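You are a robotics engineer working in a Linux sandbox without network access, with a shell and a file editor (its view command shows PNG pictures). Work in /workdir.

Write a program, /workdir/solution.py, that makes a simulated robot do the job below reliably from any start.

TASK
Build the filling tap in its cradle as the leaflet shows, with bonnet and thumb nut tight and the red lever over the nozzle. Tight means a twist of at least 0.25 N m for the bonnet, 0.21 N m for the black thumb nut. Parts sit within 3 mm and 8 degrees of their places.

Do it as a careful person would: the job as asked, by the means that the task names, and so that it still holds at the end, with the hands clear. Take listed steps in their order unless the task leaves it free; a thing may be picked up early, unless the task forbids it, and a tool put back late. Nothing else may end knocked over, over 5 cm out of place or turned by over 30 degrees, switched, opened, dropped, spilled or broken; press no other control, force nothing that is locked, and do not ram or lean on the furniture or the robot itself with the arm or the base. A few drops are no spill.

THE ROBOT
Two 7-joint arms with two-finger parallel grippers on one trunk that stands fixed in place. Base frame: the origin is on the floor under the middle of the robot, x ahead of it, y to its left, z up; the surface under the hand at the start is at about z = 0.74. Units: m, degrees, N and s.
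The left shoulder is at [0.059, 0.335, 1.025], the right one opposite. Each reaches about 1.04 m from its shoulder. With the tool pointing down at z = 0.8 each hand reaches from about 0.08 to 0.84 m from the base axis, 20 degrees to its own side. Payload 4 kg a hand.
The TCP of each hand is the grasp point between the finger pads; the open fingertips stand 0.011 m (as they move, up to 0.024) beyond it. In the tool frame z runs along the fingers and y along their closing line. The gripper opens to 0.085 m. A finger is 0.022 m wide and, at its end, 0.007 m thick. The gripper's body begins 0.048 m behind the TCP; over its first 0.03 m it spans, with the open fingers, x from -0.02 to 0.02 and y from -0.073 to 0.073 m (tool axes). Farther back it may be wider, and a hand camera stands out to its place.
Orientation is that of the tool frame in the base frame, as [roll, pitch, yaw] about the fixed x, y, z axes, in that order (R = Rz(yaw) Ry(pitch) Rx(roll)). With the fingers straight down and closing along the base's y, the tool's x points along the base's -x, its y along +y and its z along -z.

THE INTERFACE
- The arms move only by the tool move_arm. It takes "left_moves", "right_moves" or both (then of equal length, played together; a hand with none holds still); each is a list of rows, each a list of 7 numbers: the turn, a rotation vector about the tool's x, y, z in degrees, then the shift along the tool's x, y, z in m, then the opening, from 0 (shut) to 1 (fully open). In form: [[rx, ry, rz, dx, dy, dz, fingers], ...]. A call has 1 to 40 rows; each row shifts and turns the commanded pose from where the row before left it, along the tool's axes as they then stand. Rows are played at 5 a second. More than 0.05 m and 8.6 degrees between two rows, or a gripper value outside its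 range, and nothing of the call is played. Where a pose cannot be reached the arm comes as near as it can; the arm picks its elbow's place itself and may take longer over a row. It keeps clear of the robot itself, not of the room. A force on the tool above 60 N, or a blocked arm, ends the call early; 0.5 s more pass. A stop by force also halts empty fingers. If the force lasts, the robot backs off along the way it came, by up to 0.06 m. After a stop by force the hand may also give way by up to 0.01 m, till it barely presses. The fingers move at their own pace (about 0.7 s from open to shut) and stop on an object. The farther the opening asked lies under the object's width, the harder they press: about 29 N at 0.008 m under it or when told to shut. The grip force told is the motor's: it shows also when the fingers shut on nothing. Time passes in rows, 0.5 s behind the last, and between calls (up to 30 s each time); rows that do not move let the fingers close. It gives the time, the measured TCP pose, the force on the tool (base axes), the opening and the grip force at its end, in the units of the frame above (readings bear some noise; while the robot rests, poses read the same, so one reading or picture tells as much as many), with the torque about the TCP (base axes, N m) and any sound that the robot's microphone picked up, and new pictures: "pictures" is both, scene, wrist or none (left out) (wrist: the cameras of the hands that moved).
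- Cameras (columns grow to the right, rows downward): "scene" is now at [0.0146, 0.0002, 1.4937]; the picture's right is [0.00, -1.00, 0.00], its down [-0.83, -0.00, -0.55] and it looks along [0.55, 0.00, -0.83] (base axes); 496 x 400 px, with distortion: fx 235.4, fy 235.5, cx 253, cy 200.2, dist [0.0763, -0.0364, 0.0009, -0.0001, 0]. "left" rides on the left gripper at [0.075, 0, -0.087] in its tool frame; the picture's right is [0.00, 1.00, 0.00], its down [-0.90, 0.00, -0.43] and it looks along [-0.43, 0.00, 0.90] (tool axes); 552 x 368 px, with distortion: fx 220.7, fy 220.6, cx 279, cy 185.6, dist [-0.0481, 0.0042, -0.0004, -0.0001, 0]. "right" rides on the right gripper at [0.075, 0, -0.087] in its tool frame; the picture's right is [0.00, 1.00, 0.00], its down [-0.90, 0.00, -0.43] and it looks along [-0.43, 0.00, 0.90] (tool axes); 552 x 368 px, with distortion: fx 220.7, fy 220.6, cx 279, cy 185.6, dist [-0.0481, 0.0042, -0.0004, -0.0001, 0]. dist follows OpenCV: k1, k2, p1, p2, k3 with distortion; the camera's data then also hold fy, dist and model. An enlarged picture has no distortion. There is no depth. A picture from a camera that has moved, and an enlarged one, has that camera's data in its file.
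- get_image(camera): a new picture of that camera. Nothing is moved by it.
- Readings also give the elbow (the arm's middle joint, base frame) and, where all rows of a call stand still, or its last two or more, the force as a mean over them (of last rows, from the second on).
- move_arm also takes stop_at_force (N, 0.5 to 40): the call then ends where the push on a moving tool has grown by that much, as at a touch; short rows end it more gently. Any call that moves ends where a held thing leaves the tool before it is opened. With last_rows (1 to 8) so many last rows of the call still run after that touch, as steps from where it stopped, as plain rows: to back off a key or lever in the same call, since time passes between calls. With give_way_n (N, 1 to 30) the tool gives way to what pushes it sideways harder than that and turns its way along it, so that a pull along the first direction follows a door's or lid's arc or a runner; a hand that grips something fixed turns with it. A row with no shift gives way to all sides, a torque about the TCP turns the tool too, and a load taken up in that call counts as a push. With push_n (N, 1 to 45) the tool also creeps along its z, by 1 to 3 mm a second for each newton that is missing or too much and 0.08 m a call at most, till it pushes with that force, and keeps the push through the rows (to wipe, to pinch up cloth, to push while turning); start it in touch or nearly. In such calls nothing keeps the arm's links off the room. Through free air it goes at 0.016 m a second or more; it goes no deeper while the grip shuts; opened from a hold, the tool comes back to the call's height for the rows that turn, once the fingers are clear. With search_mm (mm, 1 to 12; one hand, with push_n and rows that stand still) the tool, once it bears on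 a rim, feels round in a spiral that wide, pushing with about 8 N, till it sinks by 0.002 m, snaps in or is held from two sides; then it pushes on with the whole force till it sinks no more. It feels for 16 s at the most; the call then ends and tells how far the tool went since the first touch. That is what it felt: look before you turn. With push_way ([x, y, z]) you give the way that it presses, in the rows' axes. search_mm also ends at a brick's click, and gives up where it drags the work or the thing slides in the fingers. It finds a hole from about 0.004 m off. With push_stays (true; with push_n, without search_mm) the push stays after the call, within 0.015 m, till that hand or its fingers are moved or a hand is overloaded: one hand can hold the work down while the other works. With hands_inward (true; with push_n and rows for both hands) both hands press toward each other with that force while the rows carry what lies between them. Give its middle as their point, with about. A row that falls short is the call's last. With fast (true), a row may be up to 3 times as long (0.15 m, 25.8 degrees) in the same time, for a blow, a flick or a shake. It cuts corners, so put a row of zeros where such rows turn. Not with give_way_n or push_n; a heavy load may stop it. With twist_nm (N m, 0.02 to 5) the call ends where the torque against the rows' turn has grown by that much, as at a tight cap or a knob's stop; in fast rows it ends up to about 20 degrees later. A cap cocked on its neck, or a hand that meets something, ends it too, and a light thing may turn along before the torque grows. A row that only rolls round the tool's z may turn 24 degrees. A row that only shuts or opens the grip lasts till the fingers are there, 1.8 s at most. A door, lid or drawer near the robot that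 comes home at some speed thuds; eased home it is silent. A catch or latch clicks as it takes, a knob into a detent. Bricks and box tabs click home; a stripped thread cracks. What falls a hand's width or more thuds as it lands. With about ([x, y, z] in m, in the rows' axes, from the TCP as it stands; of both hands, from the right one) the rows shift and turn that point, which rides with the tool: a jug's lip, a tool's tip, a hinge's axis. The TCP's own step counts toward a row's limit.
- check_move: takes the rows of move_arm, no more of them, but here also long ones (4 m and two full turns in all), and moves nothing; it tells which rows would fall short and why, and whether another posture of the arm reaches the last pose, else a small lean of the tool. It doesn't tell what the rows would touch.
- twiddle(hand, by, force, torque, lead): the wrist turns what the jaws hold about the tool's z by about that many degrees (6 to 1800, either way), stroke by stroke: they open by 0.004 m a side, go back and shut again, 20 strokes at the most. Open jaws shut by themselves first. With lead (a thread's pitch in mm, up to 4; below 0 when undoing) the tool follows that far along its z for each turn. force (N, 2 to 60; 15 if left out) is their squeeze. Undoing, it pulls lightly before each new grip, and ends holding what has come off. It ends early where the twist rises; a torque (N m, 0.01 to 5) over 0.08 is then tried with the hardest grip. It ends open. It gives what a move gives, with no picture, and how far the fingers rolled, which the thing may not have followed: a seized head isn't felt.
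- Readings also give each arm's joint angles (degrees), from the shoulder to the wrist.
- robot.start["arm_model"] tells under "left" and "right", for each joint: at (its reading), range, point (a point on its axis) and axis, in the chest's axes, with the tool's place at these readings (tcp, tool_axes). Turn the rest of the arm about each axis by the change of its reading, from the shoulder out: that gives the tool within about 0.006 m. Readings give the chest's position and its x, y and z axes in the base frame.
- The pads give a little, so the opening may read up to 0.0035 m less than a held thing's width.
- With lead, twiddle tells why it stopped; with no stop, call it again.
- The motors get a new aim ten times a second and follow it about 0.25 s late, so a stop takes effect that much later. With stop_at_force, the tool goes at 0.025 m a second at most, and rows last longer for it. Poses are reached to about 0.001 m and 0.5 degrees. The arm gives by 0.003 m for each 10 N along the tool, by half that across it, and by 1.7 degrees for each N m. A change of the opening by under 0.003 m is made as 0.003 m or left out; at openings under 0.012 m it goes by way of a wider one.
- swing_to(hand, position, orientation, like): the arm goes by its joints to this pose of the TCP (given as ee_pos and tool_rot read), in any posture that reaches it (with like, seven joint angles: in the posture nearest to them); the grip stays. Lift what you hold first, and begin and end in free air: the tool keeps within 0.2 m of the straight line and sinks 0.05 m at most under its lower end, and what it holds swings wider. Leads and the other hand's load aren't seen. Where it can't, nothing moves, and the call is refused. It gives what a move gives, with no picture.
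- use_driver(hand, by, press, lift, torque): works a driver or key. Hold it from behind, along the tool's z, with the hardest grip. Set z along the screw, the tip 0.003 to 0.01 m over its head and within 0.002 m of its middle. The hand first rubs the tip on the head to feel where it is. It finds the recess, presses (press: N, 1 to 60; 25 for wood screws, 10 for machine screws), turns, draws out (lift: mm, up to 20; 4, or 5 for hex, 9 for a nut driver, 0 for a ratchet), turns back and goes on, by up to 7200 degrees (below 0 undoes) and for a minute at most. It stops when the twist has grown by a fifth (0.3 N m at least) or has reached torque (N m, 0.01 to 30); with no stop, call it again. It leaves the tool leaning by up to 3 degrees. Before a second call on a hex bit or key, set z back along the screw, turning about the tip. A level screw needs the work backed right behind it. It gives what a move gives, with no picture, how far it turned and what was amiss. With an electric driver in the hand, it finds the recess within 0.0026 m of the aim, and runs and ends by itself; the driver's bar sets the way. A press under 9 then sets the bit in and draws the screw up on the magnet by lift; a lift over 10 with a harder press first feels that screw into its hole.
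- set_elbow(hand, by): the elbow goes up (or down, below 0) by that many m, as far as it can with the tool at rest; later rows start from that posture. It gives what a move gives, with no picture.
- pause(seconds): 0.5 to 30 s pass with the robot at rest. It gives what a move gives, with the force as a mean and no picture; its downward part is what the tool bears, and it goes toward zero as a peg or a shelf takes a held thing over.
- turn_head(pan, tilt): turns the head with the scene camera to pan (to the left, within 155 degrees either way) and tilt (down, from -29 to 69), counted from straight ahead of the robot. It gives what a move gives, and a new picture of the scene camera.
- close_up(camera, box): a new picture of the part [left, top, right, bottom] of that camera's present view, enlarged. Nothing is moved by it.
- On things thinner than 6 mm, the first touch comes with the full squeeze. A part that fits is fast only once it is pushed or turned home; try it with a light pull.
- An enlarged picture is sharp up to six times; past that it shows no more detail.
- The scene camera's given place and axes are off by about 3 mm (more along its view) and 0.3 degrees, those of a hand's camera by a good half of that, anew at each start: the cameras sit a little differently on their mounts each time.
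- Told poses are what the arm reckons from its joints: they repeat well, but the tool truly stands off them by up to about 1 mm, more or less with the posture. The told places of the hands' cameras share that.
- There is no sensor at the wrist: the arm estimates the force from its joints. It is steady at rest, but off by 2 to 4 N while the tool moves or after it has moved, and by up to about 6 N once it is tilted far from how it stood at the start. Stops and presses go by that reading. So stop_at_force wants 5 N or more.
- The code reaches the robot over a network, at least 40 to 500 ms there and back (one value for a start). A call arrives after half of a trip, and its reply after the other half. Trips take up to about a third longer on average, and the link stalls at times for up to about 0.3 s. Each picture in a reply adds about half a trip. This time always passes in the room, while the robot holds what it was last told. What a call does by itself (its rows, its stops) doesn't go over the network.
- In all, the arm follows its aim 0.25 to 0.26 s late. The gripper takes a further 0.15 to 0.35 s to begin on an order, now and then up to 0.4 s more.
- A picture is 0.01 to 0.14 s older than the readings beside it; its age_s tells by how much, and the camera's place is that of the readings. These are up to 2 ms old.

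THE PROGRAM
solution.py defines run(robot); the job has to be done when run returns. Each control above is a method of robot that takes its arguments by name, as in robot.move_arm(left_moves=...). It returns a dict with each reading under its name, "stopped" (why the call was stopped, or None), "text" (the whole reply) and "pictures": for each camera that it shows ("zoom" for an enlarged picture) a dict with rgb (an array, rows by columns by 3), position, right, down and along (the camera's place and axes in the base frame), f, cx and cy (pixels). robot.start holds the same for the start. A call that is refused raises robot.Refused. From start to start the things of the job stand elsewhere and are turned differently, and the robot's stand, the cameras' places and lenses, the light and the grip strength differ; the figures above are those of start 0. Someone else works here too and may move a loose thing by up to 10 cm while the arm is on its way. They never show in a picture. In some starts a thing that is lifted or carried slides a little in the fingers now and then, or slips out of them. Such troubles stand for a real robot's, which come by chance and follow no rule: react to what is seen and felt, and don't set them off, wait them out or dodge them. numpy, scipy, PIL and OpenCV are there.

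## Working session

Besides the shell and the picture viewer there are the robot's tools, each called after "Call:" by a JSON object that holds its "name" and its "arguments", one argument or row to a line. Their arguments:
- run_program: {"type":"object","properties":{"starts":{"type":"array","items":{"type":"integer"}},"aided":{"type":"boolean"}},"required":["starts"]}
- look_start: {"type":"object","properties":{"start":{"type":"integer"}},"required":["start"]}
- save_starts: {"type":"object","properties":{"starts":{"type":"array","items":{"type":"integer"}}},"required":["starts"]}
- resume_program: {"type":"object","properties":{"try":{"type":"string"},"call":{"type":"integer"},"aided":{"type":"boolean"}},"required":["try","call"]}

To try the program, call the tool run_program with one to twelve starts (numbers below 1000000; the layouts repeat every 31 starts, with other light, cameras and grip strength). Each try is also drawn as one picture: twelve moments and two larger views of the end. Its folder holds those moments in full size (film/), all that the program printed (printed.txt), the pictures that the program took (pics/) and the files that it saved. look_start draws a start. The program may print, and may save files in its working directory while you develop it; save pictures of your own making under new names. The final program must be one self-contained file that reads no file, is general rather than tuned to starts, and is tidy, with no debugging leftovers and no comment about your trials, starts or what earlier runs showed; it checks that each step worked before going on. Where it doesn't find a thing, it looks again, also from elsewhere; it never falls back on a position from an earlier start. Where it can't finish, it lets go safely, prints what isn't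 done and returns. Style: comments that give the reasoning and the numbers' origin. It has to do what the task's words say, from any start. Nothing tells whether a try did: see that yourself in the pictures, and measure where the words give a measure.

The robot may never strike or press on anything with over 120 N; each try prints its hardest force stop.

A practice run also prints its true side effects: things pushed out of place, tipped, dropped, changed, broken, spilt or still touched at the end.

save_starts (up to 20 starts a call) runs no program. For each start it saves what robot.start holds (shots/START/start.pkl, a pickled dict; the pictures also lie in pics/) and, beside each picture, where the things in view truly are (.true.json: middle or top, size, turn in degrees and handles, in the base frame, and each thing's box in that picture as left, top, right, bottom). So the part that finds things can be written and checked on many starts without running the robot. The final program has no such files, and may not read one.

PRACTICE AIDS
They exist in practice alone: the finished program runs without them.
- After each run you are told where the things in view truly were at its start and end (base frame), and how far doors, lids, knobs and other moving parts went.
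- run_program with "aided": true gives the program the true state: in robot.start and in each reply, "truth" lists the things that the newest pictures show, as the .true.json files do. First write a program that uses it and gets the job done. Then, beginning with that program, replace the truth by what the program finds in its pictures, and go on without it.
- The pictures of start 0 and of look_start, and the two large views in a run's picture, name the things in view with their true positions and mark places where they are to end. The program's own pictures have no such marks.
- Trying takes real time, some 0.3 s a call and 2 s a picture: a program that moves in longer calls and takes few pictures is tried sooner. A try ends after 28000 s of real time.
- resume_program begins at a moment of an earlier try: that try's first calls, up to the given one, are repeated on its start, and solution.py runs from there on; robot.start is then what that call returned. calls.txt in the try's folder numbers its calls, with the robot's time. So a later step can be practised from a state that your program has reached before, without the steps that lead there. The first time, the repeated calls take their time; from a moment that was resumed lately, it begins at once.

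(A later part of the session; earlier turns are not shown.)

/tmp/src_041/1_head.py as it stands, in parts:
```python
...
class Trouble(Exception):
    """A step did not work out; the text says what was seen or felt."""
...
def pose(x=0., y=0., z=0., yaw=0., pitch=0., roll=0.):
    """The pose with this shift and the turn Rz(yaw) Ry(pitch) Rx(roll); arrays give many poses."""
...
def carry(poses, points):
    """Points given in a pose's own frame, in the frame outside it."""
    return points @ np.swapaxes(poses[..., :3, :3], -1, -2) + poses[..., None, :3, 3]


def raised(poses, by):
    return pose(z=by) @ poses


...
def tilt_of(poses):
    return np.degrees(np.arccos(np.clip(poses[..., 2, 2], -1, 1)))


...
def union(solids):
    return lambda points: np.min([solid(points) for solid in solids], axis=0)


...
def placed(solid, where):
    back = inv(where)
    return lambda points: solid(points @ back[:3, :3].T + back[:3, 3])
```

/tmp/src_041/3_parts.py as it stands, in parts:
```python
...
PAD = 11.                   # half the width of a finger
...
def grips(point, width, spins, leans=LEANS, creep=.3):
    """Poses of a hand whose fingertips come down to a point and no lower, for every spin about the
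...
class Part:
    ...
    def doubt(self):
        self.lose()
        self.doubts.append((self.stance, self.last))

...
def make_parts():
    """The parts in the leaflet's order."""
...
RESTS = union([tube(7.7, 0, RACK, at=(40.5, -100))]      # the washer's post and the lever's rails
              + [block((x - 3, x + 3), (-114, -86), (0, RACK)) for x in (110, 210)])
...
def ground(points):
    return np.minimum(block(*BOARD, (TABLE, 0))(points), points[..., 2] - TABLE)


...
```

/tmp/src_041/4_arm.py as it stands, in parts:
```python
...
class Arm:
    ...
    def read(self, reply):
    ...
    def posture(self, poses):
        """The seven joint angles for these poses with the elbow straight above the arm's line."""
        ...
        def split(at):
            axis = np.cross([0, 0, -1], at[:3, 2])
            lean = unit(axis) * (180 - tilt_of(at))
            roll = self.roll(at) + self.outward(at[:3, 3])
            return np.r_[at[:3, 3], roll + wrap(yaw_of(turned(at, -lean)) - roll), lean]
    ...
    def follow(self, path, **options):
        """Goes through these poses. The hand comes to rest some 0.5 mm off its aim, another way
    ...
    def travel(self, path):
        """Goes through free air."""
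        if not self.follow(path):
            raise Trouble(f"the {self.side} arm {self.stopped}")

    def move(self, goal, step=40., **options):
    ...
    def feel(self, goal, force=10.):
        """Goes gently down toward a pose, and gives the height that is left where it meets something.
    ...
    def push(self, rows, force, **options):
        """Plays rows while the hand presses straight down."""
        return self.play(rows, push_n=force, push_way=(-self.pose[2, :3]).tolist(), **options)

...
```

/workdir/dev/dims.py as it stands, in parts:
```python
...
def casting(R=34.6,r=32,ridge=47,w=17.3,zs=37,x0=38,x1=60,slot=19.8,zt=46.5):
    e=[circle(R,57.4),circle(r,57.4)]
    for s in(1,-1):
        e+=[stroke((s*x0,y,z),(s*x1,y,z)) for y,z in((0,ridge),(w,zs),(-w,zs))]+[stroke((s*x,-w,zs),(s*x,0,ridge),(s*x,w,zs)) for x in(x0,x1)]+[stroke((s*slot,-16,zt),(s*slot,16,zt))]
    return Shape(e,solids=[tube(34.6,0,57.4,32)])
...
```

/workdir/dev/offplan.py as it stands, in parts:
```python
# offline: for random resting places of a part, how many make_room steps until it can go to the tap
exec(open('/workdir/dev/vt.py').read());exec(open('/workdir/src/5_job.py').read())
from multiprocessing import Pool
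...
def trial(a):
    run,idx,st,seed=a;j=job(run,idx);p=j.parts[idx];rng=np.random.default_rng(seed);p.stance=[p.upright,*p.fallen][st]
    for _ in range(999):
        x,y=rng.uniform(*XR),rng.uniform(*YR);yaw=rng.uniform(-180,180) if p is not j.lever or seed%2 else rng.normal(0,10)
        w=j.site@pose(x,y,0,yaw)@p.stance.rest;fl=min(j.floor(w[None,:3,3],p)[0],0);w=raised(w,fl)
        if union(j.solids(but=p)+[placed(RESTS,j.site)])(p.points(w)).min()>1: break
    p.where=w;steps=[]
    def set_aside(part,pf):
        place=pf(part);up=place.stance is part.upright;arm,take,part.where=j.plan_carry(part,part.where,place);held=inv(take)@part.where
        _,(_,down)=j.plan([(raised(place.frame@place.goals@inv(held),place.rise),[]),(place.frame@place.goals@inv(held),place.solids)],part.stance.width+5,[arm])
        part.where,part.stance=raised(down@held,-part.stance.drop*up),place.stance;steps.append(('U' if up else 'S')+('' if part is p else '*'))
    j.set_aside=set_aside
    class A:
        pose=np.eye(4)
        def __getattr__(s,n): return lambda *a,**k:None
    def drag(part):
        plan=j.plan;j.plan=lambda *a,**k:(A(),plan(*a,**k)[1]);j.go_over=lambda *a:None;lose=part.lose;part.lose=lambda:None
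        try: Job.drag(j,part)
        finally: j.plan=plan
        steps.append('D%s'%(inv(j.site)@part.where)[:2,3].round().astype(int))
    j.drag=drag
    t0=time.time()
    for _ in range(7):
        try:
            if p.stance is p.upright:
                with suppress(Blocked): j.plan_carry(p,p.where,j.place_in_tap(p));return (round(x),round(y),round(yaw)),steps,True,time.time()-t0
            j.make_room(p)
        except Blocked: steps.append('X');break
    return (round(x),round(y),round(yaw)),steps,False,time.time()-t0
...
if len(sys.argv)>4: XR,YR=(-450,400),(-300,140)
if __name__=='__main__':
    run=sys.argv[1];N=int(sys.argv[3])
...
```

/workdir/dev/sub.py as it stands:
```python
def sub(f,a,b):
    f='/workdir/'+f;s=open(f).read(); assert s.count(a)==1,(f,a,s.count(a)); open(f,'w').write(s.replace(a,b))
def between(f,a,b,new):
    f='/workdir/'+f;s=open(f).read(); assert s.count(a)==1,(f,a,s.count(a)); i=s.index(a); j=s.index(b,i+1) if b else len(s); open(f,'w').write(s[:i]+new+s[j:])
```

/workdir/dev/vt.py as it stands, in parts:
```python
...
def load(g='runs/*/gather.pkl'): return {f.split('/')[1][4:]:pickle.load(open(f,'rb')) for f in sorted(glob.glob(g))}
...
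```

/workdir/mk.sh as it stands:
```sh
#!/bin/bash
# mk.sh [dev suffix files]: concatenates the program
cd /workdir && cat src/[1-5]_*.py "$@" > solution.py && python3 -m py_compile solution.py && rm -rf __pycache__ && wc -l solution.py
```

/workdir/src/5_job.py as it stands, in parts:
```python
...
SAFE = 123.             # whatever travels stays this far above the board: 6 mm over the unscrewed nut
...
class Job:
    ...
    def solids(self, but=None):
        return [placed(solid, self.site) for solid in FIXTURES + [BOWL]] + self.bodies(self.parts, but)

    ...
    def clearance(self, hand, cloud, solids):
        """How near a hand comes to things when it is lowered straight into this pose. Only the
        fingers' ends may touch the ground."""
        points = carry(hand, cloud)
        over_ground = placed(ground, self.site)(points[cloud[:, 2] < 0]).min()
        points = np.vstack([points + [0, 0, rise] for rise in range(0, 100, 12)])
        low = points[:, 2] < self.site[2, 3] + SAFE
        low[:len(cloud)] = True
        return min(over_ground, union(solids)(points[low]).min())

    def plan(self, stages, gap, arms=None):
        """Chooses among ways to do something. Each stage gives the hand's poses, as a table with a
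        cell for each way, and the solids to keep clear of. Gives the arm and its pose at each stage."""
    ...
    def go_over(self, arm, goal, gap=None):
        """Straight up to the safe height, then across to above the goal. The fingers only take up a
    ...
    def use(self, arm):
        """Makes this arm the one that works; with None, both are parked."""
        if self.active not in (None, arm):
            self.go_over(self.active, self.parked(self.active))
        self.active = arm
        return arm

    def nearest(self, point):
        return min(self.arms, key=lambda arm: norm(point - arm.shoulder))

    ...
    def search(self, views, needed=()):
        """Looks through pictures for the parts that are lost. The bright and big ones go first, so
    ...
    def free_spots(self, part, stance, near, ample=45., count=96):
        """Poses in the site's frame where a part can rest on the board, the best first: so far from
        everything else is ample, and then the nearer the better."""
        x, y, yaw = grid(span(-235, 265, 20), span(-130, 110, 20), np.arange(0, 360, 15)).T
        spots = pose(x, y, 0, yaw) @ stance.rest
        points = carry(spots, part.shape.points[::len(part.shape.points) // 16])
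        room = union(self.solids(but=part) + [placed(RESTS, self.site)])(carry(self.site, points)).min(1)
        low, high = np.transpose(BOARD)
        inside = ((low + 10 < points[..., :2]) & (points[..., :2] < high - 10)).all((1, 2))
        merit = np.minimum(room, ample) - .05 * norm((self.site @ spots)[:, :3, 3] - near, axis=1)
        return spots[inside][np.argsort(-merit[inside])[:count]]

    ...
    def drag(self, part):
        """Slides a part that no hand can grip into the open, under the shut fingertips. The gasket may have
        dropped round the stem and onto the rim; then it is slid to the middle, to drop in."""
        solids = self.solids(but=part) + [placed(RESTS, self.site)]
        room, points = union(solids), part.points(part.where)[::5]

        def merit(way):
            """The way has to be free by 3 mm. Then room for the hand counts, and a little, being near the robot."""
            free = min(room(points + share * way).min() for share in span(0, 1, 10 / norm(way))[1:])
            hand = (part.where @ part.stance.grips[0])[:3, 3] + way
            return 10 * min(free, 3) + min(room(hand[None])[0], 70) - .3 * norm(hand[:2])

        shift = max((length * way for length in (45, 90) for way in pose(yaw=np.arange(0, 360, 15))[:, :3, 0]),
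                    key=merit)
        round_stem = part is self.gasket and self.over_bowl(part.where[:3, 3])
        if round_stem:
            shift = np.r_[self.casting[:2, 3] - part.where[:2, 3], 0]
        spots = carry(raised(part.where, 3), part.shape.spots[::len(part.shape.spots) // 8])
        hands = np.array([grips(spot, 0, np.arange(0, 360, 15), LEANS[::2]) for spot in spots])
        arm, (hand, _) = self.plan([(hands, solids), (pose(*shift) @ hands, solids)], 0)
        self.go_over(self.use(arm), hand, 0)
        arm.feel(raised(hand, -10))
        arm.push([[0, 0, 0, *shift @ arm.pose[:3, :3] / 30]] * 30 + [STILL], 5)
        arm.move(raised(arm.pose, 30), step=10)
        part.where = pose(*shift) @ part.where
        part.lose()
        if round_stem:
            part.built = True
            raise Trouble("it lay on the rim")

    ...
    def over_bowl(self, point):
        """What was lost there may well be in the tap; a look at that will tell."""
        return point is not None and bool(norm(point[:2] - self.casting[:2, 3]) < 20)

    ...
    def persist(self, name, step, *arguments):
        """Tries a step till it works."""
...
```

```bash
cd /workdir; for r in runs/03[1-6]_start* runs/04[01]_start* runs/029*  runs/030*; do [ -f $r/dev_log.txt ] || continue; grep -q DROP $r/dev_log.txt && continue; python3 - $r <<'E'
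import sys,re
L=open(sys.argv[1]+'/dev_log.txt').read().split('\n'); prev=None;part=None
for i,l in enumerate(L):
    g=re.search(r'> fetch \[([^,\]]*)',l)
    if g: part=g.group(1)
    g=re.search(r'\. move_arm (\w) (\d+) (\{[^}]*\}) tcp \[([^\]]*)\].*gap ([\d.]+)',l)
    if g:
        if 'left the tool' in l or 'slipped' in L[i+1]:
            if float(g.group(5))<3 or 'slipped' in ''.join(L[i+1:i+5]): print(sys.argv[1][5:],l.split()[0],part,'rows',g.group(2),g.group(3)[:8],'from',prev,'to',[round(float(v)) for v in g.group(4).split()],re.search(r'STOP row \d+|$',l).group(0))
        prev=[round(float(v)) for v in g.group(4).split()]
E
done
```

```text
031_start32 312 washer rows 9 {} from [41, -100, 33] to [41, -100, 83] STOP row 4
031_start32 325 washer rows 9 {} from [42, -100, 33] to [41, -100, 147] STOP row 9
031_start34 39 blue seat ring rows 10 {} from [-156, -94, 46] to [-156, -94, 123] STOP row 6
031_start38 39 blue seat ring rows 10 {} from [-156, -94, 44] to [-155, -93, 110] STOP row 5
031_start38 73 blue seat ring rows 10 {} from [-211, -91, 49] to [-211, -91, 105] STOP row 5
031_start38 266 yellow packing rows 8 {} from [-247, 55, 153] to [-62, -6, 153] STOP row 6
031_start38 523 yellow packing rows 6 {} from [-1, -9, 148] to [164, 64, 148] STOP row 6
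033_start35 298 washer rows 2 {} from [12, -22, 147] to [0, 0, 146] STOP row 2
036_start69 155 ball stem rows 10 {} from [-31, -95, 108] to [-31, -95, 175] STOP row 5
036_start69 175 ball stem rows 10 {} from [-30, -95, 108] to [-30, -94, 159] STOP row 4
036_start75 60 blue seat ring rows 10 {} from [-210, -94, 46] to [-211, -94, 103] STOP row 5
036_start75 172 bonnet rows 9 {} from [44, 93, 37] to [44, 93, 99] STOP row 5
036_start75 186 bonnet rows 9 {} from [45, 97, 37] to [46, 96, 102] STOP row 5
036_start80 66 blue seat ring rows 10 {} from [-210, -93, 47] to [-211, -93, 111] STOP row 5
036_start80 180 ball stem rows 11 {} from [-353, -96, 17] to [-353, -96, 147] STOP row 10
036_start81 61 blue seat ring rows 10 {} from [-155, -97, 48] to [-155, -97, 105] STOP row 5
036_start81 275 brown collar rows 8 {} from [-251, 36, 148] to [-147, 11, 148] STOP row 4
036_start82 215 yellow packing rows 10 {} from [-1, -82, 27] to [-1, -82, 149] STOP row 10
040_start35 58 washer rows 3 {} from [-10, 94, 27] to [-12, 94, 42] STOP row 3
040_start35 82 washer rows 2 {} from [-14, 78, 25] to [-14, 79, 28] STOP row 2
040_start35 83 washer rows 3 {} from [-14, 79, 28] to [-14, 80, 45] STOP row 3
040_start35 97 washer rows 2 {} from [-14, 77, 26] to [-14, 77, 29] STOP row 2
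040_start35 98 washer rows 3 {} from [-14, 77, 29] to [-14, 77, 42] STOP row 2
040_start35 130 washer rows 3 {} from [-15, 81, 25] to [-15, 80, 41] STOP row 3
040_start35 209 washer rows 3 {} from [-6, 78, 29] to [-6, 79, 44] STOP row 3
040_start35 224 washer rows 3 {} from [-7, 79, 27] to [-5, 76, 41] STOP row 3
040_start35 248 washer rows 3 {} from [-6, 62, 29] to [-6, 61, 42] STOP row 3
040_start35 267 washer rows 3 {} from [-4, 63, 28] to [-4, 61, 38] STOP row 3
040_start35 303 washer rows 3 {} from [-3, 63, 28] to [-3, 61, 40] STOP row 3
040_start35 318 washer rows 3 {} from [3, 61, 28] to [3, 58, 41] STOP row 3
040_start35 355 washer rows 3 {} from [6, 57, 28] to [5, 54, 40] STOP row 3
040_start35 399 washer rows 3 {} from [10, 53, 29] to [9, 52, 40] STOP row 3
040_start43 58 washer rows 3 {} from [-17, -87, 29] to [-16, -88, 42] STOP row 3
040_start43 170 washer rows 2 {} from [-16, -87, 25] to [-15, -86, 28] STOP row 2
040_start43 201 washer rows 2 {} from [-26, -90, 26] to [-27, -89, 29] STOP row 2
040_start43 232 washer rows 2 {} from [-27, -92, 25] to [-28, -89, 28] STOP row 2
040_start43 247 washer rows 3 {} from [-36, -97, 29] to [-34, -97, 41] STOP row 3
040_start43 279 washer rows 3 {} from [-38, -90, 29] to [-37, -93, 39] STOP row 3
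040_start43 310 washer rows 3 {} from [-34, -92, 29] to [-35, -93, 42] STOP row 3
040_start43 437 washer rows 3 {} from [-40, -95, 29] to [-37, -100, 41] STOP row 3
040_start43 453 washer rows 3 {} from [-35, -96, 28] to [-38, -99, 41] STOP row 3
040_start43 484 washer rows 3 {} from [-40, -97, 27] to [-42, -98, 39] STOP row 3
040_start43 498 washer rows 3 {} from [-41, -100, 29] to [-41, -101, 42] STOP row 3
040_start43 530 washer rows 3 {} from [-36, -97, 27] to [-39, -100, 39] STOP row 3
040_start49 121 ball stem rows 10 {} from [166, -31, 107] to [166, -30, 160] STOP row 4
040_start49 133 ball stem rows 10 {} from [165, -29, 106] to [165, -30, 163] STOP row 5
040_start50 90 washer rows 3 {} from [186, -29, 28] to [186, -29, 40] STOP row 3
040_start50 105 washer rows 3 {} from [185, -27, 27] to [187, -28, 39] STOP row 3
040_start50 119 washer rows 3 {} from [187, -29, 29] to [187, -30, 41] STOP row 3
040_start50 134 washer rows 3 {} from [187, -29, 28] to [188, -33, 42] STOP row 3
040_start50 197 washer rows 2 {} from [188, -34, 26] to [187, -32, 29] STOP row 1
040_start50 198 washer rows 3 {} from [187, -32, 29] to [187, -32, 47] STOP row 3
040_start50 213 washer rows 3 {} from [189, -34, 29] to [190, -36, 42] STOP row 3
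040_start50 342 washer rows 3 {} from [196, -36, 28] to [196, -37, 39] STOP row 3
040_start50 357 washer rows 3 {} from [196, -35, 27] to [197, -37, 39] STOP row 3
040_start50 371 washer rows 3 {} from [197, -39, 29] to [197, -41, 42] STOP row 3
040_start50 386 washer rows 3 {} from [196, -38, 28] to [196, -41, 42] STOP row 3
040_start50 466 washer rows 3 {} from [196, -39, 29] to [196, -41, 41] STOP row 3
040_start50 498 washer rows 3 {} from [196, -40, 27] to [197, -41, 39] STOP row 3
041_start111 85 ball stem rows 10 {} from [-353, -97, 17] to [-353, -97, 150] STOP row 10
041_start66 255 red lever rows 9 {} from [104, -98, 33] to [105, -98, 131] STOP row 7
041_start68 61 blue seat ring rows 7 {} from [-210, -94, 166] to [-27, -38, 167] STOP row 5
041_start68 147 bonnet rows 9 {} from [95, 98, 37] to [95, 97, 131] STOP row 7
041_start69 268 yellow packing rows 14 {} from [-245, 59, 154] to [-88, 4, 154] STOP row 9
041_start69 280 yellow packing rows 10 {} from [-116, 12, 30] to [-116, 12, 109] STOP row 6
029_start31 62 blue seat ring rows 10 {} from [-155, -95, 46] to [-155, -95, 99] STOP row 4
029_start31 213 yellow packing rows 10 {} from [-88, -149, 26] to [-88, -149, 122] STOP row 8
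029_start31 249 brown collar rows 10 {} from [-135, -37, 25] to [-135, -37, 127] STOP row 8
029_start49 64 blue seat ring rows 10 {} from [-155, -95, 44] to [-155, -95, 104] STOP row 5
030_start32 367 yellow packing rows 22 {'stop_a from [-76, -130, 151] to [-75, -129, 115] STOP row 8
030_start32 503 yellow packing rows 22 {'stop_a from [-76, -129, 150] to [-76, -129, 103] STOP row 10
030_start46 40 blue seat ring rows 10 {} from [-210, -91, 47] to [-210, -91, 102] STOP row 5
```

```bash
cd /workdir; cat dev/sub.py; cat dev/res.py; cp -r src /tmp/src_042; python3 - <<'E'
exec(open('/workdir/dev/sub.py').read())
sub('src/4_arm.py','''        """Goes through free air."""
        if not self.follow(path):
            raise Trouble(f"the {self.side} arm {self.stopped}")
''','''        """Goes through free air. The arm shares the turn of a steeply leaning hand with its elbow, which may
        swing out as far as the wall; so such a path is taken in stages, and the elbow raised after each."""
        steep = tilt_of(np.array(path)).min() < 150
        stage = 6 if steep else len(path)
        for first in range(0, len(path), stage):
            if not self.follow(path[first:first + stage]):
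                raise Trouble(f"the {self.side} arm {self.stopped}")
            highest, now = self.upper * np.cos(np.radians([self.posture(self.pose)[1], self.joints[1]]))
            if steep and highest - now > 20:        # a swing of about 25 degrees
                self.read(self.robot.set_elbow(hand=self.side, by=float(highest - now) / 1000))
''')
sub('src/5_job.py','''        """How near a hand comes to things when it is lowered straight into this pose. Only the
        fingers' ends may touch the ground."""
        points = carry(hand, cloud)
        over_ground = placed(ground, self.site)(points[cloud[:, 2] < 0]).min()
        points = np.vstack([points + [0, 0, rise] for rise in range(0, 100, 12)])
        low = points[:, 2] < self.site[2, 3] + SAFE
        low[:len(cloud)] = True
        return min(over_ground, union(solids)(points[low]).min())
''','''        """How near a hand comes to things when it is lowered straight into this pose. Only the
        fingers' ends may touch the ground; for a thin part they are aimed up to 2.5 mm into it."""
        points = carry(hand, cloud)
        over_ground = placed(ground, self.site)(points)
        if over_ground.min() < -3:
            return 0.
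        points = np.vstack([points + [0, 0, rise] for rise in range(0, 100, 12)])
        low = points[:, 2] < self.site[2, 3] + SAFE
        low[:len(cloud)] = True
        return min(over_ground[cloud[:, 2] < 0].min(), union(solids)(points[low]).min())
''')
between('src/5_job.py','''        shift = max((length * way for length in (45, 90)''','''        arm.push([[0, 0, 0, *shift''','''        shifts = sorted((length * way for length in (45, 90) for way in pose(yaw=np.arange(0, 360, 15))[:, :3, 0]),
                        key=merit)[-6:]
        round_stem = part is self.gasket and self.over_bowl(part.where[:3, 3])
        if round_stem:
            shifts = [np.r_[self.casting[:2, 3] - part.where[:2, 3], 0]]
        spots = part.shape.spots[::len(part.shape.spots) // 8]
        if part is self.lever:
            spots = np.vstack([spots, (0, 0, 8)])       # its head
        hands = np.array([grips(spot, 0, np.arange(0, 360, 15), np.arange(-42, 43, 14))
                          for spot in carry(raised(part.where, 3), spots)])
        arm, (hand, _, end) = self.plan([(pose(*share * np.transpose(shifts))[:, None, None] @ hands, solids)
                                         for share in (0, .5, 1)], 0)
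        shift = end[:3, 3] - hand[:3, 3]
        self.go_over(self.use(arm), hand, 0)
        if arm.feel(raised(hand, -10)) < 2:     # to go on would be to drag something else
            part.doubt()
            raise Trouble("it is not to be felt where it was seen")
''')
E
sed -n '/def drag/,/def make_room/p' src/5_job.py
```

```text
def sub(f,a,b):
    f='/workdir/'+f;s=open(f).read(); assert s.count(a)==1,(f,a,s.count(a)); open(f,'w').write(s.replace(a,b))
def between(f,a,b,new):
    f='/workdir/'+f;s=open(f).read(); assert s.count(a)==1,(f,a,s.count(a)); i=s.index(a); j=s.index(b,i+1) if b else len(s); open(f,'w').write(s[:i]+new+s[j:])
# res.py RUN [call]: lists states / writes /tmp/st.py with STATE
import sys,pickle,base64
S=pickle.load(open('/workdir/runs/%s/states.pkl'%sys.argv[1],'rb'))
if len(sys.argv)<3: print([(k,v[0],v[1]) for k,v in S.items() if k!='mounts'])
else:
    c=int(sys.argv[2]);open('/tmp/st.py','w').write('STATE=%r\n'%base64.b64encode(pickle.dumps((S[c][2],S['mounts'],c))))
    def drag(self, part):
        """Slides a part that no hand can grip into the open, under the shut fingertips. The gasket may have
        dropped round the stem and onto the rim; then it is slid to the middle, to drop in."""
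        solids = self.solids(but=part) + [placed(RESTS, self.site)]
        room, points = union(solids), part.points(part.where)[::5]

        def merit(way):
            """The way has to be free by 3 mm. Then room for the hand counts, and a little, being near the robot."""
            free = min(room(points + share * way).min() for share in span(0, 1, 10 / norm(way))[1:])
            hand = (part.where @ part.stance.grips[0])[:3, 3] + way
            return 10 * min(free, 3) + min(room(hand[None])[0], 70) - .3 * norm(hand[:2])

        shifts = sorted((length * way for length in (45, 90) for way in pose(yaw=np.arange(0, 360, 15))[:, :3, 0]),
                        key=merit)[-6:]
        round_stem = part is self.gasket and self.over_bowl(part.where[:3, 3])
        if round_stem:
            shifts = [np.r_[self.casting[:2, 3] - part.where[:2, 3], 0]]
        spots = part.shape.spots[::len(part.shape.spots) // 8]
        if part is self.lever:
            spots = np.vstack([spots, (0, 0, 8)])       # its head
        hands = np.array([grips(spot, 0, np.arange(0, 360, 15), np.arange(-42, 43, 14))
                          for spot in carry(raised(part.where, 3), spots)])
        arm, (hand, _, end) = self.plan([(pose(*share * np.transpose(shifts))[:, None, None] @ hands, solids)
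                                         for share in (0, .5, 1)], 0)
        shift = end[:3, 3] - hand[:3, 3]
        self.go_over(self.use(arm), hand, 0)
        if arm.feel(raised(hand, -10)) < 2:     # to go on would be to drag something else
            part.doubt()
            raise Trouble("it is not to be felt where it was seen")
        arm.push([[0, 0, 0, *shift @ arm.pose[:3, :3] / 30]] * 30 + [STILL], 5)
        arm.move(raised(arm.pose, 30), step=10)
        part.where = pose(*shift) @ part.where
        part.lose()
        if round_stem:
            part.built = True
            raise Trouble("it lay on the rim")

    def make_room(self, part):
```

```bash
cd /workdir; python3 - <<'E'
exec(open('/workdir/dev/sub.py').read())
sub('src/5_job.py','''"""The way has to be free by 3 mm. Then room for the hand counts, and a little, being near the robot."""''','''"""The way has to be free by 3 mm. Then room for the hand counts, and a little, a short reach."""''')
between('src/5_job.py','''            return 10 * min(free, 3)''','''        round_stem = part''','''            return 10 * min(free, 3) + min(room(hand[None])[0], 70) - .4 * norm(hand - self.nearest(hand).shoulder)

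        ways = np.vstack([length * pose(yaw=np.arange(0, 360, 15))[:, :3, 0] for length in (45, 90)])
        merits = np.array([merit(way) for way in ways])
        shifts = ways[merits > merits.max() - 8]
''')
E
sed -i 's/def __getattr__(s,n): return lambda \*a,\*\*k:None/def __getattr__(s,n): return lambda *a,**k:8/' dev/offplan.py
cat > /tmp/one.py <<'E'
import sys; sys.argv=['x']
src=open('/workdir/dev/offplan.py').read().split("if __name__")[0]
src=src.replace("run,idx,st,seed=a;","run,idx,st,seed,fix=a;").replace("    p.where=w;steps=[]","    x,y,yaw=fix;p.where=j.site@pose(x,y,0,yaw)@p.stance.rest;steps=[]")
exec(src)
for a in [('042_start76',7,0,0,(47,-59.3,39)),('042_start77',5,0,0,(-66,-26.4,0)),('042_start77',5,0,0,(79,25,0)),('041_start62',8,0,0,(-26,88,0)),('041_start62',8,0,0,(-11,77,0)),('041_start62',8,0,0,(56,71,0))]:
    print(a[:2],trial(a),flush=True)
E
timeout 560 python3 /tmp/one.py; history | tail -3; head -5 /tmp/wide.txt; grep -c . /tmp/wide.txt
```

```text
('042_start76', 7) ((47, -59, 39), ['U*', 'D[  71 -146]'], True, 6.213961362838745)
('042_start77', 5) ((-66, -26, 0), ['X'], False, 22.361729621887207)
('042_start77', 5) ((79, 25, 0), ['X'], False, 17.551794290542603)
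('041_start62', 8) ((-26, 88, 0), ['U*', 'D[19 88]', 'D[106  65]'], True, 8.589806318283081)
('041_start62', 8) ((-11, 77, 0), ['U*', 'X'], False, 12.645030736923218)
('041_start62', 8) ((56, 71, 0), ['X'], False, 10.638119459152222)
red lever 0 ok 28/30 mean steps 0.9 t 4
    (-15, 118, -128) D[-38  79] D[-116   35] D[-38  79] D[-116   35] D[-38  79] D[-116   35] D[-38  79] False
    (-172, 134, -14) D[-85 110] D[ 1 86] D[45 74] D[ 1 86] D[45 74] D[ 1 86] D[45 74] False
ball stem 0 ok 30/30 mean steps 0.1 t 0
red gasket 0 ok 30/30 mean steps 0.0 t 0
50
```

```bash
cd /workdir; python3 - <<'E'
exec(open('/workdir/dev/sub.py').read())
between('src/5_job.py','''        arm, (hand, _, end) = self.plan(''','''        arm.push([[0, 0, 0, *shift''','''        # This is the last resort and goes by feel, so the hand may come 3 mm nearer to things than usual.
        arm, (hand, _, end) = self.plan([(pose(*share * np.transpose(shifts))[:, None, None] @ hands,
                                          [lambda points: room(points) + 3]) for share in (0, .5, 1)], 0)
        shift = end[:3, 3] - hand[:3, 3]
        self.go_over(self.use(arm), hand, 0)
        if not 2 < arm.feel(raised(hand, -10)) < 16:        # to go on would be to drag something else
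            part.doubt()
            raise Trouble("it is not to be felt where it was seen")
''')
sub('src/5_job.py','''        solids = self.solids(but=part) + [placed(RESTS, self.site)]
        room, points = union(solids), part.points(part.where)[::5]
''','''        room = union(self.solids(but=part) + [placed(RESTS, self.site)])
        points = part.points(part.where)[::5]
''')
E
timeout 560 python3 /tmp/one.py
```

```text
('042_start76', 7) ((47, -59, 39), ['U*', 'D[  71 -146]'], True, 5.894708871841431)
('042_start77', 5) ((-66, -26, 0), ['D[ -89 -113]'], True, 15.69682502746582)
('042_start77', 5) ((79, 25, 0), ['D[157  70]'], True, 9.893158435821533)
('041_start62', 8) ((-26, 88, 0), ['U*', 'D[19 88]', 'D[106  65]'], True, 8.64407992362976)
('041_start62', 8) ((-11, 77, 0), ['U*', 'D[34 77]', 'D[73 55]'], True, 14.605798959732056)
('041_start62', 8) ((56, 71, 0), ['D[143  48]'], True, 2.6549911499023438)
```

```bash
cd /workdir; python3 - <<'E'
exec(open('/workdir/dev/sub.py').read())
between('src/5_job.py','''        spots = part.shape.spots[::len(part.shape.spots) // 8]
        if part is self.lever''','''        # This is the last resort''','''        # The fingertips come down on the part's top, at a spot of its colour or at the lever's head.
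        spots = carry(part.where, part.shape.spots[::len(part.shape.spots) // 8])
        spots = np.vstack([spots, part.where[:3, 3]]) if part is self.lever else spots
        tops = [(*spot[:2], points[norm(points[:, :2] - spot[:2], axis=1) < PAD, 2].max() + 3) for spot in spots]
        hands = np.array([grips(top, 0, np.arange(0, 360, 15), np.arange(-42, 43, 14)) for top in tops])
''')
sub('src/5_job.py','''        points = part.points(part.where)[::5]
''','''        points = part.points(part.where)
''')
sub('src/5_job.py','''free = min(room(points + share * way)''','''free = min(room(points[::5] + share * way)''')
E
python3 - <<'E'
exec(open('/workdir/dev/vt.py').read())
for p in make_parts():
    for st in [p.upright,*p.fallen]:
        pts=p.points(st.rest); sp=carry(st.rest,p.shape.spots[::len(p.shape.spots)//8])
        print(p.name,[round(float(pts[norm(pts[:,:2]-s[:2],axis=1)<PAD,2].max()),1) for s in sp])
E
for s in 74 76 77; do python3 dev/res.py 042_start$s | cut -c1-900; done; sed -n '70,200p' dev/spy.py
```

```text
blue seat ring [32.0, 32.0, 31.8, 32.0, 32.0, 32.0, 31.9, 31.8, 32.0, 32.0]
blue seat ring [5.1, 5.1, 5.1, 5.1, 5.1, 5.1, 5.1, 5.1, 5.1, 5.1]
blue seat ring [32.0, 32.0, 31.8, 32.0, 32.0, 32.0, 31.9, 31.8, 32.0, 32.0]
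blue seat ring [5.1, 5.1, 5.1, 5.1, 5.1, 5.1, 5.1, 5.1, 5.1, 5.1]
ball stem [101.5, 101.5, 101.5, 101.5, 101.5, 101.5, 101.5, 101.5, 101.5]
ball stem [34.2, 34.2, 34.2, 34.2, 34.2, 34.2, 34.2, 34.2, 14.0]
ball stem [29.7, 29.7, 29.6, 29.6, 29.6, 29.6, 29.7, 29.7, 13.3]
red gasket [4.0, 4.0, 4.0, 4.0, 4.0, 4.0, 4.0, 4.0, 4.0]
bonnet [25.0, 25.0, 25.0, 25.0, 25.0, 25.0, 25.0, 25.0]
yellow packing [10.0, 10.0, 10.0, 10.0, 10.0, 10.0, 10.0, 10.0, 10.0]
yellow packing [19.7, 19.7, 19.7, 19.7, 19.7, 19.7, 19.7, 19.7, 19.7]
brown collar [7.0, 7.0, 7.0, 7.0, 7.0, 7.0, 7.0, 7.0, 7.0]
brown collar [25.5, 25.5, 25.5, 25.5, 25.5, 25.5, 25.5, 25.5, 25.5]
red lever [8.5, 8.5, 8.5, 8.5, 8.5, 8.5, 8.5, 8.5, 8.5]
washer [3.0, 3.0, 3.0, 3.0, 3.0, 3.0, 3.0, 3.0, 3.0]
black thumb nut [13.0, 13.0, 13.0, 13.0, 13.0, 13.0, 13.0, 13.0, 13.0, 13.0]
black thumb nut [29.3, 29.3, 29.3, 29.3, 29.3, 29.3, 29.3, 29.3, 29.3, 29.3]
[(30, 'fit_part', '[blue seat ring]'), (38, 'insert', '[left, Place(frame=array([[  0.  ,   ]'), (46, 'settle', '[blue seat ring]'), (51, 'fit_part', '[blue seat ring]'), (64, 'fit_part', '[blue seat ring]'), (83, 'fit_part', '[blue seat ring]'), (95, 'insert', '[right, Place(frame=array([[ -0.  ,   ]'), (103, 'settle', '[blue seat ring]'), (108, 'fit_part', '[ball stem]'), (117, 'insert', '[left, Place(frame=array([[  0.  ,   ]'), (125, 'settle', '[ball stem]'), (130, 'fit_part', '[red gasket]'), (143, 'fit_part', '[red gasket]'), (153, 'fit_part', '[red gasket]'), (164, 'fit_part', '[red gasket]'), (175, 'fit_part', '[red gasket]'), (236, 'fit_part', '[red gasket]'), (288, 'fit_part', '[red gasket]'), (339, 'fit_part', '[red gasket]'), (390, 'fit_part', '[red gasket]'), (441, 'fit_part', '[red gasket]'), (492, 'fit_part', '[red gasket]'), (543, 'fit_part', '[red gasket]'),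 (594, 'end',
[(30, 'fit_part', '[blue seat ring]'), (43, 'fit_part', '[blue seat ring]'), (53, 'insert', '[left, Place(frame=array([[ -0.  ,   ]'), (61, 'settle', '[blue seat ring]'), (66, 'fit_part', '[blue seat ring]'), (74, 'insert', '[left, Place(frame=array([[ -0.  ,   ]'), (82, 'settle', '[blue seat ring]'), (87, 'fit_part', '[ball stem]'), (95, 'insert', '[left, Place(frame=array([[ -0.  ,   ]'), (103, 'settle', '[ball stem]'), (108, 'fit_part', '[red gasket]'), (121, 'fit_part', '[red gasket]'), (132, 'insert', '[left, Place(frame=array([[ -0.  ,   ]'), (140, 'settle', '[red gasket]'), (155, 'fit_part', '[bonnet]'), (168, 'fit_part', '[bonnet]'), (178, 'insert', '[left, Place(frame=array([[ -0.  ,   ]'), (186, 'settle', '[bonnet]'), (191, 'screw', '[bonnet]'), (241, 'fit_part', '[yellow packing]'), (254, 'fit_part', '[yellow packing]'), (265, 'insert', '[right, Place(frame=array([[ -0.  ,   ]
[(30, 'fit_part', '[blue seat ring]'), (38, 'insert', '[right, Place(frame=array([[ -0.  ,   ]'), (46, 'settle', '[blue seat ring]'), (51, 'fit_part', '[blue seat ring]'), (65, 'fit_part', '[blue seat ring]'), (76, 'insert', '[right, Place(frame=array([[ -0.  ,   ]'), (84, 'settle', '[blue seat ring]'), (89, 'fit_part', '[ball stem]'), (102, 'fit_part', '[ball stem]'), (131, 'insert', '[right, Place(frame=array([[ -0.  ,   ]'), (139, 'settle', '[ball stem]'), (144, 'fit_part', '[red gasket]'), (159, 'fit_part', '[red gasket]'), (169, 'insert', '[left, Place(frame=array([[ -0.  ,   ]'), (177, 'settle', '[red gasket]'), (192, 'fit_part', '[bonnet]'), (201, 'insert', '[right, Place(frame=array([[  0.  ,   ]'), (209, 'settle', '[bonnet]'), (214, 'screw', '[bonnet]'), (274, 'fit_part', '[yellow packing]'), (287, 'fit_part', '[yellow packing]'), (299, 'fit_part', '[yellow packing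]'), (309, 'fi
    if D.tag!='search':
        D.n+=1;n=shape_name(shape);log('fit#%d'%D.n,n,'%.2f'%s,rel(w),'spread',spread,'pics',[v.index for v in views])
        for k,v in enumerate(views): overlay(v,shape,w,'%s %s %.2f'%(D.tag,n,s)).save('f%03d_%d_%s.jpg'%(D.n,k,D.tag),quality=80)
    return w,s
_init=View.__init__
def init(self,picture,*a,**k):
    _init(self,picture,*a,**k);self.index=len(D.looks)
    D.looks.append(dict(pic=dict(picture,rgb=cv2.imencode('.png',picture['rgb'])[1]),state=snapshot(D.job),tag=D.tag,call=D.calls,truth=D.last.get('truth')))
View.__init__=init
def trace(cls,name):
    fn=cls.__dict__.get(name)
    if fn is None: return
    static=isinstance(fn,staticmethod);fn=fn.__func__ if static else fn
    def show(x):
        if isinstance(x,Part): return x.name
        if isinstance(x,Arm): return x.side
        if isinstance(x,np.ndarray): return str(rel(x)) if x.shape==(4,4) else '%s'%(x if x.size<7 else x.shape,)
        if isinstance(x,(list,tuple)): return '['+', '.join(show(y) for y in x[:5])+']'
        return '%.2f'%x if isinstance(x,float) else str(x)[:30]
    def g(*a,**k):
        args=a if static else a[1:]
        if name in('fit_part','screw','insert','set_lever','settle'):
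            D.states[D.calls]=(name,show(args),snapshot(D.job));pickle.dump(D.states,open('states.pkl','wb'))
            if STOP and name=='fit_part' and D.job.parts.index(args[0])>=STOP: raise SystemExit
        lost=[p for p in D.job.loose() if p.where is None];t0=time.process_time()
        if name not in('plan','search','survey'): log('>',name,show([x for x in args if not callable(x) and not isinstance(x,Place)]))
        D.depth+=1;old,D.tag=D.tag,name
        try: r=fn(*a,**k)
        except Trouble as e: D.depth-=1;D.tag=old;log('TROUBLE',name,e);raise
        D.depth-=1;D.tag=old
        if r is not None and name!='fetch': log('<',name,six(r) if name=='look_at_tap' else show([r[0],r[1][:2],time.process_time()-t0] if name=='plan' else r))
        if name=='search' and lost: log('  found %.0fs'%(time.process_time()-t0),*['%s %s%s;'%(p.name.split()[-1],None if p.where is None else rel(p.where)[:4].round().astype(int),' FALLEN'*[p.upright,*p.fallen].index(p.stance)) for p in lost])
        if name=='calibrate': log('  casting',six(D.job.casting),'camera',args[0].camera_error,'error',args[0].error,'scene',D.job.scene_error)
        if name=='check_hold': log('  held',six(args[0].held))
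        if name in('look_at_tap','inspect','check_hold'):
            p=args[0].load if name=='check_hold' else args[0];truths(p.name.split()[-1] if 'seat' not in p.name else 'seat',*(['ball'] if name=='look_at_tap' else []),*(['red lever'] if p.lead else []))
        return r
    setattr(cls,name,staticmethod(g) if static else g)
for n in 'search_tap follow_board find_board calibrate search survey inspect fetch bring check_hold insert look_at_tap screw line_up fit_part plan set_lever press set_aside put_down make_room settle drag'.split(): trace(Job,n)
_jinit=Job.__init__
def jinit(self,robot):
    D.job=self;_jinit(self,robot)
Job.__init__=jinit
_run=run
def run(robot):
    R=Spy(robot)
    try:
        if STATE is None: _run(R)
        else:
            import base64
            st,mounts,call=pickle.loads(base64.b64decode(STATE));D.calls=call
            rep=robot.start
            if 'arm_model' not in rep: rep['arm_model']=mounts['model']
            rep.setdefault('pictures',{})
            for s in('left','right'): rep['pictures'][s]=dict(mounts[s]['lens'],rgb=np.zeros((368,552,3)))
            j=Job(R)
            for a in j.arms: a.mount=mounts[a.side]['mount']
            restore(j,st);ENTRY(j)
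    except SystemExit: pass
    except Exception:
        log(traceback.format_exc());print(traceback.format_exc()[-500:])
    j=D.job
    mounts={a.side:dict(mount=a.mount,lens={k:v for k,v in a.lens.items() if k!='rgb'}) for a in j.arms};mounts['model']=robot.start.get('arm_model')
    D.states[D.calls]=('end','',snapshot(j));D.states['mounts']=mounts;pickle.dump(D.states,open('states.pkl','wb'))
    pickle.dump(D.looks,open('looks.pkl','wb'));log('END');print('calls',D.calls,'sim',D.clock,'real %.0f'%(time.time()-D.t0),'built',sum(p.built for p in j.parts))
```

```bash
cd /workdir; cat > dev/multi.py <<'E'
# multi.py RUN:CALL:partindex ... -> /tmp/st.py picking the state by the clock; runs persist(fit_part) for that part
import sys,pickle,base64,re
out={}
for a in sys.argv[1:]:
    run,c,idx=a.split(':');c=int(c);S=pickle.load(open('/workdir/runs/%s/states.pkl'%run,'rb'))
    clock=[float(l.split()[1]) for l in open('/workdir/runs/%s/dev_log.txt'%run) if re.match(r' *%d +[\d.]+ '%c,l)][0]
    out[clock]=(base64.b64encode(pickle.dumps((S[c][2],S['mounts'],c))),int(idx));print(a,clock,S[c][:2])
open('/tmp/st.py','w').write('MULTI=%r\n'%out+'''
_r2=run
def run(robot):
    global STATE,ENTRY
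    STATE,idx=MULTI[min(MULTI,key=lambda k:abs(k-robot.start['clock']))]
    def ENTRY(j):
        j.persist(j.parts[idx].name,j.fit_part,j.parts[idx]);j.use(None)
    _r2(robot)
''')
E
grep -n "DROP red lever" -A8 runs/042_start76/dev_log.txt | cut -c1-120; grep "> fit_part \[red lever" runs/042_start76/dev_log.txt | head -3
```

```text
574: 316  677.7  1378   DROP red lever [ 35.5  -32.7  121.5    0.98   0.2   -0.  ]
575- 317  679.1  1381   . move_arm r 2 {} tcp [ 34.61 -32.7  147.83] h -178.8 lean 0.2 gap 28.1 F [-0.5 -0.6  1. ] Mz 0.
576- 318  680.6  1382   . move_arm r 2 {} tcp [ 34.61 -32.7  147.83] h -178.8 lean 0.2 gap 0.0 F [-0.5 -0.7  1.1] Mz 0.1
577- 318  680.6  1382  TROUBLE fit_part it slipped out of the fingers
578- 319  681.8  1383  . move_arm r 2 {} tcp [ 34.61 -32.7  147.83] h -178.8 lean 0.2 gap 8.0 F [-0.5 -0.6  1. ] Mz 0.11
579- 319  681.8  1383  > fit_part [red lever]
580- 319  681.8  1383   > line_up [(2, 30, 4, 4), 8]
581- 319  681.8  1383    < plan [right, [[  0.88   0.41 111.44  91.81   0.   180.  ]], 0.00]
582- 320  685.0  1385    . move_arm r 13 {} tcp [ -0.7   -0.63 146.13] h 92.2 lean 0.3 gap 23.9 F [ 1.1 -0.8  0.5] Mz 0.
 301  647.9  1343  > fit_part [red lever]
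 319  681.8  1383  > fit_part [red lever]
 364  765.5  1510  > fit_part [red lever]
```

```bash
cd /workdir; python3 dev/multi.py 042_start74:64:1 042_start74:143:3 042_start76:319:7 042_start77:287:5 && ./mk.sh dev/spy.py /tmp/st.py
```

```text
042_start74:64:1 155.3 ('fit_part', '[blue seat ring]')
042_start74:143:3 338.5 ('fit_part', '[red gasket]')
042_start76:319:7 681.8 ('fit_part', '[red lever]')
042_start77:287:5 686.4 ('fit_part', '[yellow packing]')
1867 solution.py
```

Call:
{"name": "resume_program", "arguments": {
  "try": "042_start74",
  "call": 64,
  "aided": true
}}

```text
start 74: the program ran to its end; ended at 422 s after 141 calls; force stops 0; side effects: none; picture: runs/043_start74/film.png
truly, at the start (base frame, m): seat ring middle [0.517, 0.175, 0.766], turned -90.0 degrees; seat ring middle [0.517, 0.12, 0.766], turned -90.0 degrees; ball stem middle [0.625, 0.199, 0.8], turned -169.0 degrees; bonnet gasket middle [0.686, 0.155, 0.76], turned -90.0 degrees; stem packing middle [0.553, 0.073, 0.755], turned 74.0 degrees; gland collar middle [0.476, -0.123, 0.753], turned -17.0 degrees; lever washer middle [0.511, -0.075, 0.759], turned -90.0 degrees; red lever middle [0.511, -0.193, 0.762], turned -90.0 degrees; bonnet middle [0.724, -0.164, 0.762], turned 82.0 degrees; black thumb nut middle [0.582, -0.183, 0.756], turned 41.0 degrees; valve casting middle [0.611, -0.051, 0.796], turned -90.0 degrees; green work board middle [0.601, -0.05, 0.761], turned -90.0 degrees
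truly, at the end (base frame, m): seat ring middle [0.611, -0.018, 0.777], turned -90.0 degrees; seat ring middle [0.611, -0.052, 0.777], turned 91.0 degrees; ball stem middle [0.625, 0.199, 0.8], turned -169.0 degrees; bonnet gasket middle [0.686, 0.155, 0.76], turned -90.0 degrees; stem packing middle [0.553, 0.073, 0.755], turned 74.0 degrees; gland collar middle [0.476, -0.123, 0.753], turned -17.0 degrees; lever washer middle [0.511, -0.075, 0.759], turned -90.0 degrees; red lever middle [0.511, -0.193, 0.762], turned -90.0 degrees; bonnet middle [0.724, -0.164, 0.762], turned 82.0 degrees; black thumb nut middle [0.582, -0.183, 0.756], turned 41.0 degrees
The blue seat ring: it is not where it was seen before.
solution.py:1825: UserWarning: Gimbal lock detected. Setting third angle to zero since it is not possible to uniquely determine all angles.
  if name=='search' and lost: log('  found %.0fs'%(time.process_time()-t0),*['%s %s%s;'%(p.name.split()[-1],None if p.where is None else rel(p.where)[:4].round().astype(int),' FALLEN'*[p.upright,*p.fallen].index(p.stance)) for p in lost])
solution.py:1795: UserWarning: Gimbal lock detected. Setting third angle to zero since it is not possible to uniquely determine all angles.
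  D.n+=1;n=shape_name(shape);log('fit#%d'%D.n,n,'%.2f'%s,rel(w),'spread',spread,'pics',[v.index for v in views])
The blue seat ring: it is not where it was seen before.
The blue seat ring: it is not where it was seen before.
calls 205 sim 421.7 real 567 built 2
```

Call:
{"name": "resume_program", "arguments": {
  "try": "042_start74",
  "call": 143,
  "aided": true
}}

```text
start 74: the program ran to its end; ended at 481 s after 76 calls; force stops 0; side effects: none; picture: runs/044_start74/film.png
truly, at the start (base frame, m): seat ring middle [0.517, 0.175, 0.766], turned -90.0 degrees; seat ring middle [0.517, 0.12, 0.766], turned -90.0 degrees; ball stem middle [0.625, 0.199, 0.8], turned -169.0 degrees; bonnet gasket middle [0.686, 0.155, 0.76], turned -90.0 degrees; stem packing middle [0.553, 0.073, 0.755], turned 74.0 degrees; gland collar middle [0.476, -0.123, 0.753], turned -17.0 degrees; lever washer middle [0.511, -0.075, 0.759], turned -90.0 degrees; red lever middle [0.511, -0.193, 0.762], turned -90.0 degrees; bonnet middle [0.724, -0.164, 0.762], turned 82.0 degrees; black thumb nut middle [0.582, -0.183, 0.756], turned 41.0 degrees; valve casting middle [0.611, -0.051, 0.796], turned -90.0 degrees; green work board middle [0.601, -0.05, 0.761], turned -90.0 degrees
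truly, at the end (base frame, m): seat ring middle [0.612, -0.018, 0.777], turned -90.0 degrees; seat ring middle [0.612, -0.051, 0.777], turned -90.0 degrees; ball stem middle [0.611, -0.035, 0.805], turned 90.0 degrees; bonnet gasket middle [0.612, -0.034, 0.8], turned -90.0 degrees; stem packing middle [0.553, 0.073, 0.755], turned 74.0 degrees; gland collar middle [0.476, -0.123, 0.753], turned -17.0 degrees; lever washer middle [0.511, -0.075, 0.759], turned -90.0 degrees; red lever middle [0.511, -0.193, 0.762], turned -90.0 degrees; bonnet middle [0.724, -0.164, 0.762], turned 82.0 degrees; black thumb nut middle [0.582, -0.183, 0.756], turned 41.0 degrees
The red gasket: the fingers closed to 0 mm, not to 8 mm.
The red gasket: the fingers closed to 0 mm, not to 8 mm.
The red gasket: the fingers closed to 0 mm, not to 8 mm.
calls 219 sim 480.5 real 481 built 4
```

Call:
{"name": "resume_program", "arguments": {
  "try": "042_start77",
  "call": 287,
  "aided": true
}}

```text
start 77: the program ran to its end; ended at 949 s after 111 calls; force stops 0; side effects: none; picture: runs/045_start77/film.png
truly, at the start (base frame, m): seat ring middle [0.567, 0.125, 0.766], turned -90.0 degrees; seat ring middle [0.567, 0.07, 0.766], turned -90.0 degrees; ball stem middle [0.549, 0.168, 0.8], turned -149.0 degrees; bonnet gasket middle [0.736, 0.105, 0.76], turned -90.0 degrees; stem packing middle [0.618, 0.028, 0.755], turned 81.0 degrees; gland collar middle [0.561, -0.065, 0.753], turned -90.0 degrees; lever washer middle [0.561, -0.125, 0.759], turned -90.0 degrees; red lever middle [0.561, -0.243, 0.762], turned -90.0 degrees; bonnet middle [0.756, -0.071, 0.762], turned 177.0 degrees; black thumb nut middle [0.648, -0.241, 0.756], turned -173.0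 degrees; valve casting middle [0.661, -0.101, 0.796], turned -90.0 degrees; green work board middle [0.651, -0.1, 0.761], turned -90.0 degrees
truly, at the end (base frame, m): seat ring middle [0.662, -0.1, 0.777], turned -91.0 degrees; seat ring middle [0.662, -0.067, 0.777], turned -91.0 degrees; ball stem middle [0.661, -0.083, 0.805], turned -91.0 degrees; bonnet gasket middle [0.661, -0.084, 0.798], turned -166.0 degrees; stem packing middle [0.661, -0.083, 0.822], turned 45.0 degrees; gland collar middle [0.562, -0.065, 0.753], turned -90.0 degrees; lever washer middle [0.562, -0.125, 0.759], turned -90.0 degrees; red lever middle [0.562, -0.243, 0.762], turned -90.0 degrees; bonnet middle [0.662, -0.083, 0.812], turned -156.0 degrees; black thumb nut middle [0.649, -0.241, 0.756], turned -173.0 degrees
solution.py:1825: UserWarning: Gimbal lock detected. Setting third angle to zero since it is not possible to uniquely determine all angles.
  if name=='search' and lost: log('  found %.0fs'%(time.process_time()-t0),*['%s %s%s;'%(p.name.split()[-1],None if p.where is None else rel(p.where)[:4].round().astype(int),' FALLEN'*[p.upright,*p.fallen].index(p.stance)) for p in lost])
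solution.py:1795: UserWarning: Gimbal lock detected. Setting third angle to zero since it is not possible to uniquely determine all angles.
  D.n+=1;n=shape_name(shape);log('fit#%d'%D.n,n,'%.2f'%s,rel(w),'spread',spread,'pics',[v.index for v in views])
The yellow packing: no hand can get at it.
calls 398 sim 948.6 real 1861 built 6
```

Call:
{"name": "resume_program", "arguments": {
  "try": "042_start76",
  "call": 319,
  "aided": true
}}

```text
start 76: the program ran to its end; ended at 1054 s after 139 calls; force stops 0; side effects: none; picture: runs/046_start76/film.png
truly, at the start (base frame, m): seat ring middle [0.517, 0.275, 0.766], turned -90.0 degrees; seat ring middle [0.517, 0.22, 0.766], turned -90.0 degrees; ball stem middle [0.487, 0.157, 0.8], turned -14.0 degrees; bonnet gasket middle [0.686, 0.255, 0.76], turned -90.0 degrees; stem packing middle [0.468, -0.119, 0.755], turned -90.0 degrees; gland collar middle [0.47, -0.063, 0.753], turned 90.0 degrees; lever washer middle [0.511, 0.025, 0.759], turned -90.0 degrees; red lever middle [0.511, -0.093, 0.762], turned -90.0 degrees; bonnet middle [0.727, 0.005, 0.762], turned 12.0 degrees; black thumb nut middle [0.673, -0.148, 0.756], turned 152.0 degrees; valve casting middle [0.611, 0.049, 0.796], turned -90.0 degrees; green work board middle [0.601, 0.05, 0.761], turned -90.0 degrees
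truly, at the end (base frame, m): seat ring middle [0.611, 0.048, 0.777], turned -89.0 degrees; seat ring middle [0.611, 0.081, 0.777], turned -89.0 degrees; ball stem middle [0.611, 0.064, 0.806], turned -88.0 degrees; bonnet gasket middle [0.612, 0.065, 0.798], turned -172.0 degrees; stem packing middle [0.611, 0.064, 0.822], turned -59.0 degrees; gland collar middle [0.611, 0.063, 0.83], turned 106.0 degrees; lever washer middle [0.581, -0.16, 0.751], turned -104.0 degrees; red lever middle [0.613, 0.009, 0.832], turned -88.0 degrees; bonnet middle [0.611, 0.065, 0.812], turned -36.0 degrees; black thumb nut middle [0.674, -0.148, 0.756], turned 152.0 degrees; blue water sample middle [0.397, -0.695, 0.754], turned -178.0 degrees
The red lever: no hand can get at it.
calls 458 sim 1054.1 real 1462 built 8
```

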